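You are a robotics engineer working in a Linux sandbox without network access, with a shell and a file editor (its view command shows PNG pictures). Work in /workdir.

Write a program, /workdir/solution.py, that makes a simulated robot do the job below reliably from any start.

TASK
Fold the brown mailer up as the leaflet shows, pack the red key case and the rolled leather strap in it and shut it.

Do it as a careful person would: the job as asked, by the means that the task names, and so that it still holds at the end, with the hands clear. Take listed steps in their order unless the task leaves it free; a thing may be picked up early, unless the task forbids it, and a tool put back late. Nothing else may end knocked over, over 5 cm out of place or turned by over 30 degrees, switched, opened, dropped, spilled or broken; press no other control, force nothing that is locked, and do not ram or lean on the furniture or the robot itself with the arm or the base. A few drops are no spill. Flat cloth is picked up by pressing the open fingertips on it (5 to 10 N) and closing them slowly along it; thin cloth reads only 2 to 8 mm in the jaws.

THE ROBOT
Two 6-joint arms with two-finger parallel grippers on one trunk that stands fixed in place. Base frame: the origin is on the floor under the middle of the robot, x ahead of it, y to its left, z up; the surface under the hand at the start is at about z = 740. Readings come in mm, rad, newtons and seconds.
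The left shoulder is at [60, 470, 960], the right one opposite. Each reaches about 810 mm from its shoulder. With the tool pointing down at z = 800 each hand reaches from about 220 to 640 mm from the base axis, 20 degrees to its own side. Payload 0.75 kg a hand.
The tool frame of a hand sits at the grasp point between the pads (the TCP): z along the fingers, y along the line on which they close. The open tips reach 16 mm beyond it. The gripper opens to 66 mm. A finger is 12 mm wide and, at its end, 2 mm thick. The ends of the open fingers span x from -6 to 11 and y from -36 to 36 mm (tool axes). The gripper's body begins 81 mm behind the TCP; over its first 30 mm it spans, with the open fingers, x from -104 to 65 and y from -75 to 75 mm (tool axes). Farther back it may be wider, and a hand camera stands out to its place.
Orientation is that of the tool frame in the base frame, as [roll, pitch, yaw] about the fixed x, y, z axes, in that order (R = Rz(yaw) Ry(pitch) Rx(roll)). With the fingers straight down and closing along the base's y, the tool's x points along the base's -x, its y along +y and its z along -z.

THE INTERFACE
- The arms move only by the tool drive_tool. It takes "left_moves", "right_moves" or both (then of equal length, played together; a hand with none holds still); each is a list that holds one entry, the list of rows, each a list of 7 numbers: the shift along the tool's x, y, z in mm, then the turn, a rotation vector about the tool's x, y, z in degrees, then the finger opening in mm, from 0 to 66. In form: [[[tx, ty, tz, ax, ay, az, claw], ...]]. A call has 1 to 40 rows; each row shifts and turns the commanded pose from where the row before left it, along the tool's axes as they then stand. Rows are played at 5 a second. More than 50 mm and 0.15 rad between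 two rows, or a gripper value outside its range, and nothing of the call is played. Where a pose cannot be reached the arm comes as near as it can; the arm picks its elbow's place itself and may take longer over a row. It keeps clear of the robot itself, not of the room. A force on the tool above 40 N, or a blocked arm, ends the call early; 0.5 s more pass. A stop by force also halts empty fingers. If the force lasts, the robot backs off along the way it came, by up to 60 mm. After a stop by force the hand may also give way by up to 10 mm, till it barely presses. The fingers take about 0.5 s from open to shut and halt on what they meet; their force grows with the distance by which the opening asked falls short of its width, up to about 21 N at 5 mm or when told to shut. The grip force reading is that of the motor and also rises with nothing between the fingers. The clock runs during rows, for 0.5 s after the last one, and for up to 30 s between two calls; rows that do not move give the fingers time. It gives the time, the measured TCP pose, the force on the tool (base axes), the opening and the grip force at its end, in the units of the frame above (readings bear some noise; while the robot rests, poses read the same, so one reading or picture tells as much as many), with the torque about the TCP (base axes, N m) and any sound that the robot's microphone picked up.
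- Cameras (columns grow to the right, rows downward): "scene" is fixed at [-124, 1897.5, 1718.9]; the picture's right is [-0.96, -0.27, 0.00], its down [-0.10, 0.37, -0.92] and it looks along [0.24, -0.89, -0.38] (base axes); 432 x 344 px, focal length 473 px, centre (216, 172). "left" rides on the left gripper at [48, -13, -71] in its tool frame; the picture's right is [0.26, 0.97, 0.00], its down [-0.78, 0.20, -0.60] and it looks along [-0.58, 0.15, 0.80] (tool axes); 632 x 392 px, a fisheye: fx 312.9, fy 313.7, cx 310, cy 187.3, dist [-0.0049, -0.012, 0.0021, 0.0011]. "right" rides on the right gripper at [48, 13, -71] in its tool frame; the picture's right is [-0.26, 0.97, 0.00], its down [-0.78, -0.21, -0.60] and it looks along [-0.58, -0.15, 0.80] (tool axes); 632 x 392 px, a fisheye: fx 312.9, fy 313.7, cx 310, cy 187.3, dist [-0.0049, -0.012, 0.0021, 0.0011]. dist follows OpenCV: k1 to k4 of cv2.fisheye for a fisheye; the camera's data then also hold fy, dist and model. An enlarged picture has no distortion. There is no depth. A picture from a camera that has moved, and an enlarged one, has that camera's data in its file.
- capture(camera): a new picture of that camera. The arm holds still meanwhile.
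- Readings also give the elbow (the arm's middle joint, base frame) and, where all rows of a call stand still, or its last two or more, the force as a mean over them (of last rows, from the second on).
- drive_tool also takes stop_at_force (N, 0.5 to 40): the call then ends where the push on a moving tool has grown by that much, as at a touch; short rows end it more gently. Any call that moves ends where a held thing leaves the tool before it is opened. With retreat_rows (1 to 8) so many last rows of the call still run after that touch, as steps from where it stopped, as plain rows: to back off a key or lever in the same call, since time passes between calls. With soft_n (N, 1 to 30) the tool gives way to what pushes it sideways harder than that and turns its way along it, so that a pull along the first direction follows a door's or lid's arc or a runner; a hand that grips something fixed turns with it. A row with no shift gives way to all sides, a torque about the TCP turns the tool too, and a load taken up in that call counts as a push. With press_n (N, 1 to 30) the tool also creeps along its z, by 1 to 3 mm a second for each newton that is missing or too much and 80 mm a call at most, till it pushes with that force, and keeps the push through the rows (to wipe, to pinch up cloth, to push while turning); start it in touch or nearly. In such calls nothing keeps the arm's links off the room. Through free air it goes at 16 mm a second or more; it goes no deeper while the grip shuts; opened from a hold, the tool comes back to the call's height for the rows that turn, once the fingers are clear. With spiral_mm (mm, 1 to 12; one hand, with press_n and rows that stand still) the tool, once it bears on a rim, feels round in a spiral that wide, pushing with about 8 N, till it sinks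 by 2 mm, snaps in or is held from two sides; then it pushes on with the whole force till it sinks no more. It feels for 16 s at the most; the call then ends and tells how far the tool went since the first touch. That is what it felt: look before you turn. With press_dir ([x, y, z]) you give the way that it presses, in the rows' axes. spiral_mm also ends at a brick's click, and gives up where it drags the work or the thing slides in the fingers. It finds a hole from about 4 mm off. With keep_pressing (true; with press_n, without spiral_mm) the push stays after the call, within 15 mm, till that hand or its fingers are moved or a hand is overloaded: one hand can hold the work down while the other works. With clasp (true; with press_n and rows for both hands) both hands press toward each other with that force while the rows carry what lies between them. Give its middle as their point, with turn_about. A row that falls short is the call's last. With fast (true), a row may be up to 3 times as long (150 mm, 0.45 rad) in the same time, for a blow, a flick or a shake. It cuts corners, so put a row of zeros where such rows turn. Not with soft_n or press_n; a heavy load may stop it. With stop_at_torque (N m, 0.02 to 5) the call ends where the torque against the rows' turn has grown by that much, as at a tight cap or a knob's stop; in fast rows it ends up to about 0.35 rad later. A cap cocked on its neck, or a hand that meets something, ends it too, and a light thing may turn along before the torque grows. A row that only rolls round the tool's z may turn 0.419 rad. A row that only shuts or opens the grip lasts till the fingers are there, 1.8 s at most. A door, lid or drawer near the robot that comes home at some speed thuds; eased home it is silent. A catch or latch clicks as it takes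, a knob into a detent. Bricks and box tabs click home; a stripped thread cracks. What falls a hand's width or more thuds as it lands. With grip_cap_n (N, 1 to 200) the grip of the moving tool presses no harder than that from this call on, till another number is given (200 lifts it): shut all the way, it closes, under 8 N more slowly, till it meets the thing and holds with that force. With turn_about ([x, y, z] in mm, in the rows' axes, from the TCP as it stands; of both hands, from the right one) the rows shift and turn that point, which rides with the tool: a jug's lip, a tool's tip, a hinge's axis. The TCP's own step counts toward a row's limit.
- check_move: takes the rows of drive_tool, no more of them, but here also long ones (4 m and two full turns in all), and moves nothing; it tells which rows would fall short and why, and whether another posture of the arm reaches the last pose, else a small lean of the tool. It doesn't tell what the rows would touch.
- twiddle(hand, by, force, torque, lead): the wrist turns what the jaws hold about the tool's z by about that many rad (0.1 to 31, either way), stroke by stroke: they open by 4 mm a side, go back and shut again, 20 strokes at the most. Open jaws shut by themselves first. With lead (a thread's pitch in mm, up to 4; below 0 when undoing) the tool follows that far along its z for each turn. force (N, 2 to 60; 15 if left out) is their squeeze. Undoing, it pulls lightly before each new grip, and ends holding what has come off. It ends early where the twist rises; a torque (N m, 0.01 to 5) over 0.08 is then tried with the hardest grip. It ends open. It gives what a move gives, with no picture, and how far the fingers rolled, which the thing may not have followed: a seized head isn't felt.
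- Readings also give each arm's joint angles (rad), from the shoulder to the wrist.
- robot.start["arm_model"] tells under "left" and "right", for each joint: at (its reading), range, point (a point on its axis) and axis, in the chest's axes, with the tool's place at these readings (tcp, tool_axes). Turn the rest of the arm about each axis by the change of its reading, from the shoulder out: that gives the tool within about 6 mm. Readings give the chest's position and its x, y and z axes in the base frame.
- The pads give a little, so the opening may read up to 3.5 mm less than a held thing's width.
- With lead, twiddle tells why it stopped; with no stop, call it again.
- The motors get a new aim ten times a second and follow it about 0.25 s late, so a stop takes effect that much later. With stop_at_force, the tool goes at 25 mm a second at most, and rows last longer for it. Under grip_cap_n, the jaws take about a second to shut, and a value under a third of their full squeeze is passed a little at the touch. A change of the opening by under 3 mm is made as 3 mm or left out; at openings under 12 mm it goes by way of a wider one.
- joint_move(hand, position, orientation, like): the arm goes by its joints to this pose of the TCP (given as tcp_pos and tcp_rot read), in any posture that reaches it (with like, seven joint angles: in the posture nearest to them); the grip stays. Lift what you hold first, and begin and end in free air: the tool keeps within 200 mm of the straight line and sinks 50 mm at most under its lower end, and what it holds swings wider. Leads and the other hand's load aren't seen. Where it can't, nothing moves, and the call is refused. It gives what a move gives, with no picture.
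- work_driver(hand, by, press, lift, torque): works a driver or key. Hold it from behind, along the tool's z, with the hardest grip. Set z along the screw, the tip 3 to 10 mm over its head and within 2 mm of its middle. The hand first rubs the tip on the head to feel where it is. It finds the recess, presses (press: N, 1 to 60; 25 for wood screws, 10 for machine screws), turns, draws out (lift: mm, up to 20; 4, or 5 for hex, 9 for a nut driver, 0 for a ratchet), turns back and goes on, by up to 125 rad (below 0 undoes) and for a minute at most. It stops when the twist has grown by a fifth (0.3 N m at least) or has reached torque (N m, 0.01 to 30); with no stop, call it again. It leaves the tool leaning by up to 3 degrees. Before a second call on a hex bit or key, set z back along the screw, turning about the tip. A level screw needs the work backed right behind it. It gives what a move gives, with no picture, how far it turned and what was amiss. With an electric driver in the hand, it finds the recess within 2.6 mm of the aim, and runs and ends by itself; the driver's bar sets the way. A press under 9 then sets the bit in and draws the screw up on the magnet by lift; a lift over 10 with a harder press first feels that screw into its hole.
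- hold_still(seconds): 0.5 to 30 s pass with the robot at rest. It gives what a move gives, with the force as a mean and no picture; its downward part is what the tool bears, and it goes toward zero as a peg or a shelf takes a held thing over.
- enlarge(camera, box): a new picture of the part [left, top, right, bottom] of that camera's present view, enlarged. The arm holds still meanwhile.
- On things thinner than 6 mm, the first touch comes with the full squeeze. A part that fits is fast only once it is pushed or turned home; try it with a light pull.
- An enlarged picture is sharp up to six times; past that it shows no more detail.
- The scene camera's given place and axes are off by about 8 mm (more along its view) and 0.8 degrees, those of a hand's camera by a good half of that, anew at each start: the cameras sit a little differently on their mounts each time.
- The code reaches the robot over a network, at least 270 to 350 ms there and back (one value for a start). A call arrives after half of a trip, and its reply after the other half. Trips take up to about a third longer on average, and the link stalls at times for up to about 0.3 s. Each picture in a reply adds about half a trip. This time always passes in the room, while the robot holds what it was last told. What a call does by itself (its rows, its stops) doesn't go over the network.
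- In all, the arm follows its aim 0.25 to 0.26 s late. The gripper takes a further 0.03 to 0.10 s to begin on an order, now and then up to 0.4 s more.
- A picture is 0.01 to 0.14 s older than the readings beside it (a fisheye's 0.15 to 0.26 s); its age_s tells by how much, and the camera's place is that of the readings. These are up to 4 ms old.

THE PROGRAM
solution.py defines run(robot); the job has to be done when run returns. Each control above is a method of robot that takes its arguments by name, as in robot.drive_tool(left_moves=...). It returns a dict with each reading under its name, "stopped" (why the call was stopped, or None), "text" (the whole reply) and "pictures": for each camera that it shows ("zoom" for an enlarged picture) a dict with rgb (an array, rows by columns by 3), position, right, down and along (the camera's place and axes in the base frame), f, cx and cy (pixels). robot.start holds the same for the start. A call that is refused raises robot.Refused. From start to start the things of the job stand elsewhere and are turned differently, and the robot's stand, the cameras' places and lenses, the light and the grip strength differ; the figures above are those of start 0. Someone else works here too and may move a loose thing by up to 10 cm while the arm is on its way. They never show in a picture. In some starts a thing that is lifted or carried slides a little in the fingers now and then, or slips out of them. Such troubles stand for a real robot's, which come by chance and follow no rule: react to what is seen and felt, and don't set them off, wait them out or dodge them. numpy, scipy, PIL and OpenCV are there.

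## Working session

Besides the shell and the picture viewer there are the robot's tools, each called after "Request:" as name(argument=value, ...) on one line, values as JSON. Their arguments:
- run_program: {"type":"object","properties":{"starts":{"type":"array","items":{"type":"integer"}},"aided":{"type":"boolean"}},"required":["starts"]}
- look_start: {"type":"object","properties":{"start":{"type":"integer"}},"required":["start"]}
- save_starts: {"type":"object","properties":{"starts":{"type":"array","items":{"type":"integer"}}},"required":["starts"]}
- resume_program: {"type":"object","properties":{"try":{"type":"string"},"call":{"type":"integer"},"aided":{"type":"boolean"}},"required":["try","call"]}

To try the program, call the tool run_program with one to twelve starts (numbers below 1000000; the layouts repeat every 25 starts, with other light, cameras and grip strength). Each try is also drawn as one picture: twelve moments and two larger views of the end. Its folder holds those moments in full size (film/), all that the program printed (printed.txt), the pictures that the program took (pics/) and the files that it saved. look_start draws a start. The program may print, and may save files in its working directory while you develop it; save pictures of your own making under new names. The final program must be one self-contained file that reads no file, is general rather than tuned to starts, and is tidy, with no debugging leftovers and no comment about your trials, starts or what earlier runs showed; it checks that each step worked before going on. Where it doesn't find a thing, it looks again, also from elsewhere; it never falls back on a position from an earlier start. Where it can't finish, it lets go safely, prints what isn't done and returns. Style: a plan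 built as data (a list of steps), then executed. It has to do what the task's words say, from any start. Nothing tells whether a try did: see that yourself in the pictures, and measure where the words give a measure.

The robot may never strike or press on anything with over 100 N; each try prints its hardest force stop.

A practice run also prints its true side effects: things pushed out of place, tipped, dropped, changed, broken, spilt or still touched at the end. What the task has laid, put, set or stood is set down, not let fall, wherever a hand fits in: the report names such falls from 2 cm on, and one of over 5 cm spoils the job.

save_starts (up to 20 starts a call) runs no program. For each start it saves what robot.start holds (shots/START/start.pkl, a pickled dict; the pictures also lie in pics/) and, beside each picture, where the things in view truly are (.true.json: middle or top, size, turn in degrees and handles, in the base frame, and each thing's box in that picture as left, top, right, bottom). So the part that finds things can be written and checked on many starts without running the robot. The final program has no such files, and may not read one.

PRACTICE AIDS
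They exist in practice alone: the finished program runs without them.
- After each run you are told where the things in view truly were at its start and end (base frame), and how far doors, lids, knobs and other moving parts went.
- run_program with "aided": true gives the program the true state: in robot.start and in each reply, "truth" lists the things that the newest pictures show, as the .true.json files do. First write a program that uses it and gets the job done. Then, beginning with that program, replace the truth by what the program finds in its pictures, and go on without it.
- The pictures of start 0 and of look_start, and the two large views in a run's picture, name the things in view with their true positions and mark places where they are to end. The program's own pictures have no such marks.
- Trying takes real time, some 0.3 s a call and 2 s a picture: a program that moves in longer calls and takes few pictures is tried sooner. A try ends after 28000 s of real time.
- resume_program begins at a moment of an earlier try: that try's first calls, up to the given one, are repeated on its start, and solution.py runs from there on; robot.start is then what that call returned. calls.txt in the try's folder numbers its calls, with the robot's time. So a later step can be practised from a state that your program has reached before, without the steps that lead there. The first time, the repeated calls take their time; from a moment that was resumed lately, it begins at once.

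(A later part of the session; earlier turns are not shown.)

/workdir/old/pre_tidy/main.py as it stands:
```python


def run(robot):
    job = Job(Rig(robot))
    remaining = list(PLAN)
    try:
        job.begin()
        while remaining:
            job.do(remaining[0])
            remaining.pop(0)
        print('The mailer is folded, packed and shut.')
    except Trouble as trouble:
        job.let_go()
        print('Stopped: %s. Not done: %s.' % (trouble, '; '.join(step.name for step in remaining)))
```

```bash
cd /workdir && cat main.py
```

```text
def run(robot):
    """Carries out the plan; whatever stops it, the hands let go and the steps that are left are printed."""
    job = Job(Rig(robot))
    remaining = list(PLAN)
    try:
        job.begin()
        while remaining:
            job.do(remaining[0])
            remaining.pop(0)
        print('The mailer is folded, packed and shut.')
    except Exception as trouble:
        job.let_go()
        print('Stopped: %s. Not done: %s.' % (trouble, '; '.join(step.name for step in remaining)))
```

```bash
cd /workdir && cat moves.py
```

```text
# ---------------------------------------------------------------- the moves
# Poses are given in the mailer's frame (u towards the lid, v to the left, z up) as for the right hand, and are
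# mirrored for the left one.

class Move(NamedTuple):
    """Hands going along their paths, lists of (pose, opening) that are played together."""
    paths: dict
    pace: float = 25.0             # mm a row
    kind: str = 'plain'            # a 'travel' may change the posture; 'exact' (in air) and 'firm' moves are corrected
    holds: tuple = ()              # the range in which the opening has to read at the end
    on: str = 'mailer'             # the frame that the poses are given in


class Look(NamedTuple):
    """A hand looks for its thing from one post after another; with no posts, it makes sure of it from where it is."""
    thing: Thing
    posts: tuple = ()


ONE_PLY, TWO_PLY, THREE_PLY = (1.0, 4.2), (3.0, 8.0), (7.0, 13.0)      # what the jaws read on so many layers of card


def stop(point, R, opening=0, finger=0, on=np.eye(4)):
    """A pose and an opening that bring the middle of the jaws, or the tip of finger 1 or -1, to a point."""
    return on @ frame(np.array(point) - finger * R[:, 1] * opening / 2, R), opening


def backed(at, distance, opening=None):
    """A stop, drawn back along the fingers."""
    return at[0] @ frame((0, 0, -distance)), at[1] if opening is None else opening


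def bearing(at, depth):
    """A stop at which the hand presses down; under that load the arm gives outward from its shoulder."""
    return frame(depth * np.array([-0.3, -0.3, -1])) @ at[0], at[1]


def both(path):
    return {h: path for h in HANDS}


def grasp(stops, opening, reach, far=110):
    """Hands come along their fingers' line, and shut them on the card at their stops."""
    def paths(distance, opening, rows=1):
        return {h: [backed(at, distance, opening)] * rows for h, at in stops.items()}
    return [Move(paths(far, opening), kind='travel'),
            Move(paths(reach, opening), kind='exact'),
            Move(paths(0, opening), 12),
            Move(paths(0, 0, 4), holds=ONE_PLY)]


def release(stops, opening, far=110):
    """Hands open at their stops, and draw back along their fingers' line."""
    return [Move({h: [at] + [backed(at, 0, opening)] * 3 for h, at in stops.items()}, 10),
            Move({h: [backed(at, far, opening)] for h, at in stops.items()})]


def at_goal(moves):
    """Moves made with the mailer where the step is to take it."""
    return [move._replace(on='goal') for move in moves]


def drag_blank(ahead, aside, yaw, flat):
    """Both hands press on the flat card, either side of its middle, and take it along, farther by what they slip."""
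    u, v, spin = (0, 80, -70) if flat else (-12, 112, 100)

    def tips(z, out=0, more=0):
        def place(s):
            slip = frame(-0.15 * more * np.array([ahead, -s * aside, 0]), rz(0.35 * more * s * yaw))
            return slip @ frame((u, 0, 0), rz(s * yaw / 2))
        return {h: [stop((0, -v - out, z), aim(65, 17, spin), on=place(SIDE[h]))] for h in HANDS}
    moves = [Move(tips(110, 50), kind='travel'), Move(tips(16), kind='exact'), Move(tips(0), 6)]
    after = [Move(tips(0, 0, 1), 8, 'firm'), Move(tips(16, 0, 1), 8), Move(tips(110, 50))]
    return moves + at_goal(after)


def lift_ear(hand, wall):
    """One hand holds the flat wall down; a pad of the other is pinned on the ear's edge and takes it up."""
    k, holder = TOWARDS[wall], OTHER[hand]

    def press(z, out=0):
        return stop((80 * k, -50 - out, z), aim(90, 24), 36)

    def pad(radius, angle, z=0):
        back = np.clip(0.5 * (55 - radius), 0, 9)
        return stop((80 * k - back, -85 - radius * cos(angle), z + radius * sin(angle)), aim(90, 12, -90 * k), 30, -k)
    arc = [pad(r, a, 1) for r, a in ((35, 0), (35, 15), (37, 30), (41, 45), (44, 60), (45, 75), (44, 86))]
    return [Move({holder: [press(90, 20)], hand: [pad(70, 0, 90)]}, kind='travel'),
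            Move({holder: [press(14)], hand: [pad(60, 0, 14)]}, kind='exact'),
            Move({holder: [press(7), bearing(press(7), 13)]}, 6),
            Move({hand: [pad(59, 0, 6)]}, kind='exact'),
            Move({hand: [pad(57, 0, -1), pad(46, 0, 0), pad(36, 0, 2)]}, 4),
            Move({hand: arc}, 8),
            Move({hand: [pad(50, 70), pad(62, 55), pad(75, 55, 40), pad(110, 20, 90)]}),
            Move({holder: [press(15), press(90, 20), press(120, 80)]})]


def wall_pinch(wall, angle, ear, height=44, out=16, slant=22):
    """The jaws on a wall's ear (or, higher up, on the lid and its wing), coming from the side."""
    k, on = TOWARDS[wall], folded({wall: angle, 'right %s ear' % wall: ear})['right %s ear' % wall]
    return stop((k * (54 + height), -85 - out, CARD / 2), aim(90 + k * slant, 90, -90 * k), on=on)


def raise_wall(wall, stands):
    """Both hands pinch the wall's ears and fold it far over, so that it springs back to about upright."""
    def pinch(angle):
        ear = np.interp(angle, (15, 60, 90, 120, 150, 170), (43, 25, 0, -22, -36, -42))
        height, slant = np.interp(angle, (0, 90), (41, 44)), np.interp(angle, (0, 60), (8, 22))
        return wall_pinch(wall, angle, ear, height, slant=slant)

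    def sweep(start, end):
        return Move(both([pinch(a) for a in np.linspace(start, end, 6)[1:]]), 14, holds=ONE_PLY)
    after = [Move(both([pinch(90)]), 14, holds=ONE_PLY), sweep(90, 140), sweep(140, 154), sweep(154, 90)]
    after += release(both(pinch(88)), 30, 80)
    start = stands if stands > 4 else 0
    moves = grasp(both(pinch(start)), 22 + start / 3, 45, far=90) + [sweep(start, start + 12), sweep(start + 12, 90)]
    return moves + at_goal(after)


def fold_ear(hand, wall, leans):
    """The fingers hook an ear from behind, sweep it round and squeeze it against its wall."""
    k, lean = TOWARDS[wall], 3 + 44 * cos(leans)

    def jaws(behind, before, out, slack=1.0, up=0):
        behind += slack * lean
        return stop((k * (54 + (behind + before) / 2), -85 - out, 44 + up), aim(90, 70), behind - before)
    start = 18 + lean
    hook = [jaws(13, 3, 35), jaws(12, -10, 34), jaws(12, -22, 26), jaws(12, -29, 14), jaws(11, -31, 0),
            jaws(9, -29, -13, 0.8), jaws(8, -25, -24, 0.3)]
    leave = [jaws(2, -12, -29, 0), jaws(3, -28, -22, 0.3), jaws(3, -33, -8, 0.7), jaws(4, -33, 10)]
    return [Move({hand: [jaws(18, start, 80, up=55)]}, kind='travel'),
            Move({hand: [jaws(18, start, 68)]}, kind='exact'),
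            Move({hand: [jaws(18, start, 34)]}, 15),
            Move({hand: hook}, 8, 'firm'),
            Move({hand: [jaws(5, -18, -28, 0), jaws(2, -10, -30, 0)]}, 6),
            Move({hand: [jaws(-1, -1, -30, 0)] * 4}, holds=TWO_PLY),
            Move({hand: leave}, 8),
            Move({hand: [jaws(4, -33, 50), jaws(4, -33, 80, up=55)]})]


def fold_ears(hand, walls, angles):
    """One hand clamps the front wall; the other folds in the ears of these walls on its side."""
    holder = OTHER[hand]

    def clamp(u=-54, z=34):
        return stop((u, -35, z), aim(90, 30, 180))
    after = [Move({holder: [clamp(), clamp(z=31)]}, 10, 'firm')]
    for wall in walls:
        after += fold_ear(hand, wall, angles['back'] if wall == 'back' else 90)
    after += release({holder: clamp(-56)}, 34, 130)
    return grasp({holder: clamp(-57)}, 40, 50, far=100) + at_goal(after)


def lid_pinch(angle, roll=0):
    """The jaws on the side of the standing lid; a roll tips the mailer, so that its far side leaves the table."""
    at, opening = wall_pinch('back', angle, 0, height=95, out=-22, slant=15)
    return about((0, -88, 0), rx(roll)) @ at, opening


def shift_box(hand, leans):
    """One hand takes the mailer along by its lid."""
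    after = [Move({hand: [lid_pinch(90)]}, 10, 'firm')] + release({hand: lid_pinch(88)}, 40)
    return grasp({hand: lid_pinch(leans)}, 50, 78) + at_goal(after)


def roll_side(hand, angles):
    """One hand holds the lid upright; the other scoops up the side, rolls it over the ears and draws its tabs in.

    The ear of a leaning front wall keeps the top crease from bending far enough; then it is bent with the side
    tipped outward."""
    holder, leans, upright = OTHER[hand], angles['back'], 90 + (90 - angles['back']) / 7
    curl = sum(angles[hand + ' ' + panel] for panel in ROLL)

    def pad(radius, angle, z=0):
        return stop((-33, -88.3 - radius * cos(angle), z + radius * sin(angle)), aim(90, 35, -90), 60, -1)

    def tips(out, z, tilt, opening):
        lean = np.interp(tilt, (12, 23, 30), (30, 14, 5))
        return stop((8, -out, z), rx(tilt) @ ry(-lean) @ aim(90, 0, -90), opening, 1)

    def rocked(angle, opening=0, z=26):
        return tips(85 + 0.36 * angle, z, -angle, 0)[0], opening
    moves = grasp({holder: lid_pinch(leans)}, 50, 78) + [Move({holder: [lid_pinch(upright)]}, 10, 'firm')]
    if curl < 25:
        lift = [pad(r, a, 2) for r, a in ((118, 15), (114, 30), (110, 45), (108, 60), (108, 72), (108, 85))]
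        moves += [Move({hand: [pad(150, 0, 90)]}, kind='travel'),
                  Move({holder: [lid_pinch(upright, 5)]}),
                  Move({hand: [pad(145, 0, 5)]}, kind='exact'),
                  Move({hand: [pad(121, 0, 4)]}, 8),
                  Move({hand: [pad(120, 4, 4)], holder: [lid_pinch(upright)]}, 8),
                  Move({hand: lift}, 12),
                  Move({hand: [pad(112, 65), pad(120, 45), pad(150, 30), pad(165, 30)]})]
    if curl < 125:
        moves += [Move({hand: [tips(225, 120, 40, 30)]}, kind='travel'),
                  Move({hand: [tips(215, 66, 45, 30), tips(190, 62, 50, 36)]}, kind='exact'),
                  Move({hand: [tips(154, 92, 52, 44), tips(119, 109, 48, 50), tips(90, 113, 42, 54)]}, 12),
                  Move({hand: [tips(69, 110, 36, 56), tips(52, 97, 30, 58)]}, 7)]
        if angles['front'] < 84:
            outward = ((56, 82), (74, 72), (90, 63), (103, 57), (88, 68), (66, 76))
            moves += [Move({hand: [tips(out, z, 28, 58) for out, z in outward]}, 7)]
    else:
        moves += [Move({hand: [tips(130, 140, 40, 66)]}, kind='travel'),
                  Move({hand: [tips(115, 82, 45, 66)]}, kind='exact'),
                  Move({hand: [tips(88, 80, 45, 66), tips(48, 84, 40, 64)]}, 7)]
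    tuck = [(42, 79, 23, 59), (39, 60, 12, 54), (44.5, 41, 4, 46), (54, 28, 0, 36.5), (62, 20, 0, 28.5)]
    moves += [Move({hand: [tips(*at)]}, 7) for at in tuck]
    moves += [Move({hand: [tips(85, 23, 0, 0)] + [rocked(0)] * 3}, holds=THREE_PLY),
              Move({hand: [bearing(rocked(0), 18)]}, 5),
              Move({hand: [bearing(rocked(a), 18) for a in (15, 30, 30, 30)]}, 2.5),
              Move({hand: [bearing(rocked(30, 46, 34), 18)] * 3}),
              Move({hand: [rocked(26, 54, 30)]}, 8),
              Move({hand: [backed(rocked(26, 54, 30), 70), tips(110, 130, 0, 36)]})]
    return moves + release({holder: lid_pinch(89)}, 40)


def press_side(hand):
    """Shut fingertips press on the inner edge of a rolled side, so that its tabs go right into the floor."""
    def tips(z, out=82):
        return stop((-4, -out, z), ry(-14) @ aim(90, -7, 180))
    return [Move({hand: [tips(130, 130)]}, kind='travel'),
            Move({hand: [tips(80)]}, kind='exact'),
            Move({hand: ([tips(69)] + [bearing(tips(69), 30)] * 4) * 2}, 5),
            Move({hand: [tips(69), tips(85)]}, 8),
            Move({hand: [tips(130, 130)]})]


def jaws_on(thing, u, v, z, opening=0, tip=0):
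    """The jaws across a thing whose lowest edge is at height z, and which is tipped about its length."""
    on = frame((u, v, z + thing.width / 2 * sin(tip)), rx(-tip))
    return stop((0, 0, thing.grip), aim(0, 17, 180), opening, on=on)


def over(thing, *stops, **options):
    """A move to heights and openings over the place where a thing was found."""
    return Move({thing.hand: [jaws_on(thing, 0, 0, z, opening) for z, opening in stops]}, on=thing.name, **options)


def pick_up(thing):
    """Looks for a thing, makes sure of it twice on the way down, and lifts it."""
    places = (((340, -330, 210), 30), ((440, -380, 230), 0), ((330, -440, 230), -20), ((300, -260, 260), 70))
    posts = [Move({thing.hand: [(frame(place, aim(azimuth, 0)), 66)]}, kind='travel', on='table')
             for place, azimuth in places]
    return [Look(thing, posts), over(thing, (70, 66), kind='travel'),
            Look(thing), over(thing, (30, 66), kind='exact'),
            Look(thing), over(thing, (0, 66), pace=10),
            over(thing, *[(0, 0)] * 4, holds=thing.holds), over(thing, (40, 0), pace=10, holds=thing.holds)]


def put_back(thing):
    """Sets a thing down where it was found."""
    return [over(thing, (90, 0), kind='travel'), over(thing, (15, 0), kind='exact'), over(thing, (0, 0), pace=4),
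            over(thing, *[(0, 66)] * 4), over(thing, (90, 66))]


def put_in(thing):
    """Sets a thing down on its hand's side of the floor, tipped a little so that the finger clears the wall."""
    def at(u, v, z, opening=0, tip=12):
        return jaws_on(thing, u, v, z, opening, tip)
    hand, u, v, loose = thing.hand, 2.5, -thing.aside, thing.width + 6
    return [Move({hand: [at(-25, -170, 90, tip=0)]}, kind='travel', holds=thing.holds),
            Move({hand: [at(-15, v, 90), at(u, v, 78)]}, 18, kind='exact', holds=thing.holds),
            Move({hand: [at(u, v, 15)]}, 12, kind='exact'),
            Move({hand: [at(u, v, CARD)]}, 4),
            Move({hand: [at(u, v, CARD, loose)] * 4}),
            Move({hand: [at(u, v, 30, loose), at(u - 8, v, 80, loose), at(-40, v - 60, 130, loose, 0)]}, 15)]


def crease_flap(hand, leans, bent):
    """One hand holds the lid; the other pinches the flap from the side and twists it over."""
    holder = OTHER[hand]

    def pinch(angle):
        on = folded({'back': 90, 'flap': angle})['flap']
        return stop((221.4 + 34, -52, CARD / 2), aim(90, 90, -90), on=on)
    moves = grasp({holder: lid_pinch(leans)}, 50, 78) + [Move({holder: [lid_pinch(90)]}, 10)]
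    moves += grasp({hand: pinch(bent)}, 40, 45)
    moves += [Move({hand: [pinch(a) for a in range(15, 121, 15)]}, 14, holds=ONE_PLY),
              Move({hand: [pinch(a) for a in (105, 90, 75, 62)]}, 14)]
    return moves + release({hand: pinch(62)}, 24) + release({holder: lid_pinch(89)}, 40)


def twist_wings(leans, bent):
    """Both hands pinch the wings, and each in turn twists its own towards the robot."""
    def pinch(angle, lid=90):
        on = folded({'back': lid, 'right wing': angle})['right wing']
        return stop((168, -77.3 - 24, CARD / 2), aim(112, 90, -90), on=on)
    moves = grasp({h: pinch(bent[h], leans) for h in HANDS}, 40, 48, far=90)
    after = [Move(both([pinch(a) for a in (0, 15, 30, 45)]), 14, holds=ONE_PLY)]
    for hand in HANDS:
        after += [Move({hand: [pinch(a) for a in (60, 75, 90, 102, 114)]}, 14, holds=ONE_PLY),
                  Move({hand: [pinch(a) for a in (100, 85, 70, 55)]}, 14)]
    after += release(both(pinch(55)), 24, 80)
    return moves + at_goal(after)


def squeeze_wings(leans):
    """Both hands sweep the wings in and squeeze them against the lid."""
    def jaws(behind, before, out):
        return stop((54 + 55 * cos(leans) + (behind + before) / 2, -77.3 - out, 120), aim(90, 80), behind - before)
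    sweep = [jaws(13, -31, 24), jaws(13, -32, 12), jaws(12, -32, 0), jaws(8, -30, -12), jaws(4, -22, -20),
             jaws(2, -12, -23)]
    return [Move(both([jaws(13, -31, 100)]), kind='travel'),
            Move(both([jaws(13, -31, 50)]), kind='exact'),
            Move(both(sweep), 8),
            Move(both([jaws(-1.5, -1.5, -23)] * 4), holds=TWO_PLY),
            Move(both([jaws(2, -12, -23), jaws(3, -26, -20), jaws(3, -32, -8), jaws(4, -32, 10)]), 8),
            Move(both([jaws(4, -32, 50), jaws(4, -32, 110)]))]


def tuck_flap(hand, lid):
    """One hand backs the mailer. The other bends the flap under, takes flap and lid between its fingertips and swings
    them in; then the finger on the lid presses on."""
    holder, backstop = OTHER[hand], stop((59, -15, 52), aim(112, 54))

    def tip(finger, point, opening, tilt):
        R = ry(-tilt) @ aim(90, 20 - max(0, tilt) / 4)
        return stop(np.subtract(point, 6 * R[:, 0]), R, opening, finger)

    def on(panel, u, lid, flap=0):
        return carry(folded({'back': 90, 'lid': lid, 'flap': flap})[panel], (u, 0, 0))

    def steer(lid, flap, tilt, opening=66):
        return tip(1, on('flap', 221.4 + 34, lid, flap), opening, tilt)

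    def press(lid, opening, tilt):
        return tip(-1, on('lid', 221.4 - 40, lid), opening, tilt)
    start = steer(lid, 55, 6)
    if lid < 22:
        under = [(4, 72), (7, 88), (9, 102), (14, 116)]
    else:
        under = [(lid + 6, 74), (lid + 6, 92), (lid, 108), (40, 122)]
    pinch = [steer(*under[-1], 2, 50), steer(under[-1][0] / 2 + 21, 122, 2, 43), steer(42, 122, 4, 39)]
    swing = [steer(a, 122, min(a - 38, 30), 36.5) for a in (50, 58, 66, 76)]
    return [Move({hand: [backed(start, 35)], holder: [backed(backstop, 130)]}, kind='travel'),
            Move({hand: [backed(start, 10)], holder: [backed(backstop, 20)]}, kind='exact'),
            Move({holder: [backstop]}, 8),
            Move({hand: [steer(a, flap, 6) for a, flap in under]}, 6),
            Move({hand: pinch}, 6),
            Move({hand: swing[:2]}, 6),
            Move({hand: swing[2:]}, 6),
            Move({hand: [press(79, 39, 20), press(81, 45, 12)]}, 5),
            Move({hand: [press(83, 60, 4), press(88, 62, 0), press(94, 62, 0)]}, 5),
            Move({hand: [tip(-1, (-10, 0, 90), 62, 0)], holder: [backed(backstop, 20)]}, 10),
            Move({hand: [tip(-1, (-10, -60, 170), 62, 0)], holder: [backed(backstop, 130)]})]


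def press_lid(hand):
    """Shut fingertips press the front of the lid down on the walls."""
    def tips(z, v=0):
        return stop((-38, v, z), aim(90, 10))
    return [Move({hand: [tips(150, -40)]}, kind='travel'),
            Move({hand: [tips(105)]}, kind='exact'),
            Move({hand: [tips(66)] + [bearing(tips(66), 8)] * 2}, 6),
            Move({hand: [tips(66), tips(80)]}, 8),
            Move({hand: [tips(170, -60)]})]
```

```bash
cd /workdir && cat see.py && cat model.py
```

```text
# ---------------------------------------------------------------- fitting shapes to pictures

class Solid:
    """An upright convex prism, as the planes that bound it."""

    def __init__(self, outline, height):
        corners = cv2.convexHull(np.float32(outline))[:, 0].astype(float)
        sides = (np.roll(corners, -1, 0) - corners) @ [[0, -1], [1, 0]]
        self.normals = np.vstack([np.c_[sides, np.zeros(len(sides))], [[0, 0, 1], [0, 0, -1]]])
        self.offsets = np.r_[(sides * corners).sum(1), height, 0]
        middle, radius = cv2.minEnclosingCircle(np.float32(corners))
        self.middle, self.radius = np.array([*middle, height / 2]), np.hypot(radius, height / 2)

    def hits(self, T, rays):
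        """Which rays from the origin meet the solid at pose T, and how far out."""
        middle = carry(T, self.middle)
        near = np.flatnonzero(np.float32(middle) @ rays > np.sqrt(max(0, middle @ middle - self.radius ** 2)))
        normals = self.normals @ T[:3, :3].T
        along = np.float32(normals) @ rays.take(near, 1) + np.float32(1e-9)
        depth = np.float32(self.offsets + normals @ T[:3, 3])[:, None] / along
        enter = (depth * (along < 0)).max(0)
        hit = enter < np.where(along > 0, depth, np.inf).min(0)
        return near[hit], enter[hit]


class Sight:
    """Every so many pixels of a view, with how well each has the colour that is sought (-1 to 1)."""

    def __init__(self, view, colour, stride):
        colour = colour[::stride, ::stride]
        seen = ~np.isnan(colour)
        self.eye, self.stride = inv(view.pose()), stride
        self.rays = view.rays[::stride, ::stride][seen].T.copy()
        self.colour = colour[seen].astype(float)
        number = np.where(colour > 0, np.cumsum(seen).reshape(seen.shape) - 1, -1)
        pairs = np.hstack([[number[1:].ravel(), number[:-1].ravel()], [number[:, 1:].ravel(), number[:, :-1].ravel()]])
        self.pairs = pairs[:, pairs.min(0) >= 0]
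        shade = np.log(view.light[::stride, ::stride][seen])[self.pairs]
        self.edges = np.minimum(abs(shade[0] - shade[1]), 0.25) / 0.25 - 0.3
        self.hits = functools.lru_cache(64)(self.cast)

    def cast(self, solid, pose):
        return solid.hits(self.eye @ np.frombuffer(pose).reshape(4, 4), self.rays)

    def owners(self, parts):
        """For each pixel the number of the (solid, pose) that it shows, or 0."""
        nearest, owner = np.full(len(self.colour), np.inf, np.float32), np.zeros(len(self.colour), int)
        for k, (solid, T) in enumerate(parts, 1):
            pixels, depth = self.hits(solid, T.tobytes())
            nearer = depth < nearest[pixels]
            nearest[pixels[nearer]], owner[pixels[nearer]] = depth[nearer], k
        return owner

    def score(self, parts):
        """High where the parts cover the colour and nothing else, and the shade changes from one to the next."""
        owner = self.owners(parts)
        a, b = owner[self.pairs]
        return self.stride ** 2 * (self.colour @ (owner > 0) + 1.5 * self.edges @ ((a != b) & (a * b > 0)))

    def cover(self, parts):
        """The share of the parts' pixels that have the colour."""
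        colour = self.colour[self.owners(parts) > 0]
        return (colour > 0).sum() / (len(colour) + 5)


def climb(score, state, names, steps):
    """Changes the named entries of a state by ever smaller steps, as long as the score gains."""
    best = score(state)
    for step in steps:
        for _ in range(12):
            start = state
            for name, sign in itertools.product(names, (1, -1)):
                trial = {**state, name: state[name] + sign * step * UNITS.get(name, 2)}
                if (value := score(trial)) > best:
                    state, best = trial, value
            if state is start:
                break
            trial = {name: 2 * state[name] - start[name] for name in state}
            if (value := score(trial)) > best:
                state, best = trial, value
    return state


# The size of a step in each entry of a state; 2 where none is given
UNITS = {'x': 1, 'y': 1, 'yaw': 0.5, 'back': 0.5, 'lid': 0.7, 'front': 1, 'left outer': 1, 'right outer': 1}
PLACE = ('x', 'y', 'yaw')
SOLIDS = {name: Solid(panel[3], CARD) for name, panel in PANELS.items()}


def pose_of(state, z=TABLE):
    return frame((state['x'], state['y'], z), rz(state['yaw']))


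def mailer_parts(state):
    """The mailer's panels, as (solid, pose)."""
    pose = pose_of(state)
    return [(SOLIDS[name], pose @ T) for name, T in folded(state).items()]


def fit_mailer(views, guesses, worked):
    """The mailer's place and crease angles, from guesses at them and the names of the creases that were worked on;
    None if what fits best is not card all over."""
    def scorer(stride, guess):
        def score(state):
            parts = mailer_parts(state)
            return sum(sight.score(parts) for sight in sights[stride]) - sum(abs(state[c] - guess[c]) for c in CREASES)
        return score
    sights = {stride: [Sight(view, view.card, stride) for view in views] for stride in (2, 5)}
    found = []
    for guess in guesses:
        score = scorer(5, guess)
        state = climb(score, guess, PLACE, (16, 6))
        state = climb(score, state, (*PLACE, *worked), (6, 2))
        for name in worked:
            state = max([state] + [{**state, name: angle} for angle in range(0, 121, 8)], key=score)
        found.append((score(state), state, guess))
    _, state, guess = max(found, key=lambda f: f[0])
    standing = [wall for wall in TOWARDS if state[wall] > 20 and wall not in worked]
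    state = climb(scorer(2, guess), state, (*PLACE, *worked, *standing), (2, 1, 0.4))
    cover = min(sight.cover(mailer_parts(state)) for sight in sights[2])
    fit_mailer.cover = cover  #dev
    return state if cover > 0.9 else None


def find_thing(view, thing, mailer):
    """Where a thing lies on the table or on the mailer's floor, as x, y and yaw; None if the view doesn't show it."""
    panel = np.uint8(Sight(view, view.light, 1).owners(mailer_parts(mailer))).reshape(view.light.shape)
    panel = cv2.dilate(panel, np.ones((5, 5)))
    red, green, _ = np.moveaxis(cv2.GaussianBlur(view.rgb, (0, 0), 1.2), -1, 0)
    redness, (low, high) = (red - green) / (red + 3), thing.redness
    colour = np.minimum(redness - low - 0.11 * (panel == 1), high - redness) / 0.05
    colour = np.where(view.hidden | (panel > 1), np.nan, np.clip(np.minimum(colour, (150 - view.light) / 20), -1, 1))
    ground = view.ground(TABLE + thing.height)
    area = abs(np.cross(*np.gradient(ground, axis=(0, 1)))[..., 2]) * on_table(ground)
    blobs = cv2.connectedComponents(cv2.morphologyEx(np.uint8(colour > 0), cv2.MORPH_OPEN, np.ones((5, 5))))[1]
    sizes = np.bincount(blobs.ravel(), (area * (blobs > 0)).ravel())
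    if sizes.max() < 0.25 * thing.length * thing.width:
        return None
    x, y, _ = np.average(ground, (0, 1), (area * (blobs == sizes.argmax()))[..., None] * np.ones(3))
    sight = Sight(view, colour, 1)
    solid = Solid([(np.sign(cos(a)) * (thing.length / 2 - thing.corner) + thing.corner * cos(a),
                    np.sign(sin(a)) * (thing.width / 2 - thing.corner) + thing.corner * sin(a))
                   for a in range(9, 360, 18)], thing.coloured)

    def parts(state):
        return [(solid, pose_of(state, TABLE + thing.height - thing.coloured))]

    def score(state):
        return sight.score(parts(state))
    state = max(({'x': x, 'y': y, 'yaw': yaw} for yaw in range(0, 180, 10)), key=score)
    state = climb(score, state, PLACE, (4, 2, 1, 0.4))
    find_thing.cover = (sight.cover(parts(state)), sizes.max() / thing.length / thing.width)  #dev
    return state if sight.cover(parts(state)) > 0.5 else None

# ---------------------------------------------------------------- the mailer

def mirrored(outline):
    """A whole outline from its left half."""
    return outline + [(u, -v) for u, v in outline[::-1]]


def blank():
    """The panels of the flat blank: parent, a point of the crease, the way outward from it, and the outline (u, v)."""
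    panels = {'floor': (None, (0, 0), (1, 0), mirrored([(-54, 88.3), (54, 88.3)])),
              'front': ('floor', (-54, 0), (-1, 0), mirrored([(-106, 0.1), (-109.2, 7.8), (-117, 11), (-117, 86),
                                                              (-54, 86)])),
              'back': ('floor', (54, 0), (1, 0), mirrored([(54, 86), (117.1, 86)])),
              'lid': ('back', (117.1, 0), (1, 0), mirrored([(117.1, 78), (222.5, 78)])),
              'flap': ('lid', (221.4, 0), (1, 0), mirrored([(221.4, 72.5), (259, 72.5), (266.7, 71), (273.1, 66.6),
                                                            (277.5, 60.2), (279, 52.5)]))}
    ear = [(57.5, 85), (57.5, 131), (61, 135), (99.5, 135), (113, 110), (115.5, 85)]
    halves = {'front ear': ('front', 85, [(-u, v) for u, v in ear]),
              'back ear': ('back', 85, ear),
              'wing': ('lid', 77.3, [(119.5, 77.3), (123, 92), (126, 98), (137, 112), (150, 123), (165, 131.5),
                                     (197, 131.5), (215.5, 77.3)]),
              'outer': ('floor', 88.3, [(-55.3, 88.3), (-55.3, 152.5), (55.3, 152.5), (55.3, 88.3)]),
              'top': ('outer', 151.3, [(-51, 151.3), (-51, 158.1), (51, 158.1), (51, 151.3)]),
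              'inner': ('top', 158.1, [(-51, 158.1), (-48.5, 219.8), (48.5, 219.8), (51, 158.1)])}
    for hand, s in SIDE.items():
        for name, (parent, crease, outline) in halves.items():
            parent = hand + ' ' + parent if parent in halves else parent
            panels[hand + ' ' + name] = (parent, (0, s * crease), (0, s), [(u, s * v) for u, v in outline])
    return panels


PANELS = blank()
CREASES = tuple(PANELS)[1:]        # each is named after the panel that it carries
CARD = 3.0                         # the card's thickness
TOWARDS = {'back': 1, 'front': -1}
ROLL = ('outer', 'top', 'inner')   # the panels of a side


def folded(angles):
    """Where each panel of the flat blank goes, in the mailer's frame, at these crease angles."""
    moved = {'floor': np.eye(4)}
    for name, (parent, crease, outward, _) in list(PANELS.items())[1:]:
        angle = angles.get(name, 0)
        bend = ry(-outward[0] * angle) if outward[0] else rx(outward[1] * angle)
        moved[name] = moved[parent] @ about((*crease, CARD / 2), bend)
    return moved


class Thing(NamedTuple):
    """A thing to be packed, and the hand that does so."""
    name: str
    hand: str
    length: float
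    width: float
    height: float
    corner: float                  # the radius of its corners
    coloured: float                # how far down from its top it has its colour
    redness: tuple                 # the range of (red - green) / red
    grip: float                    # how far above its underside the fingertips take it
    aside: float                   # how far to its hand's side it is to lie in the mailer

    @property
    def holds(self):
        """The range in which the opening reads while the jaws hold it."""
        return self.width - 6, self.width + 4


CASE = Thing('key case', 'right', 85, 46, 16, 5, 15, (0.4, 1.1), 6, 37)
STRAP = Thing('leather strap', 'left', 54, 54, 22, 27, 3, (0.17, 0.5), 8, 32)
THINGS = (CASE, STRAP)
```

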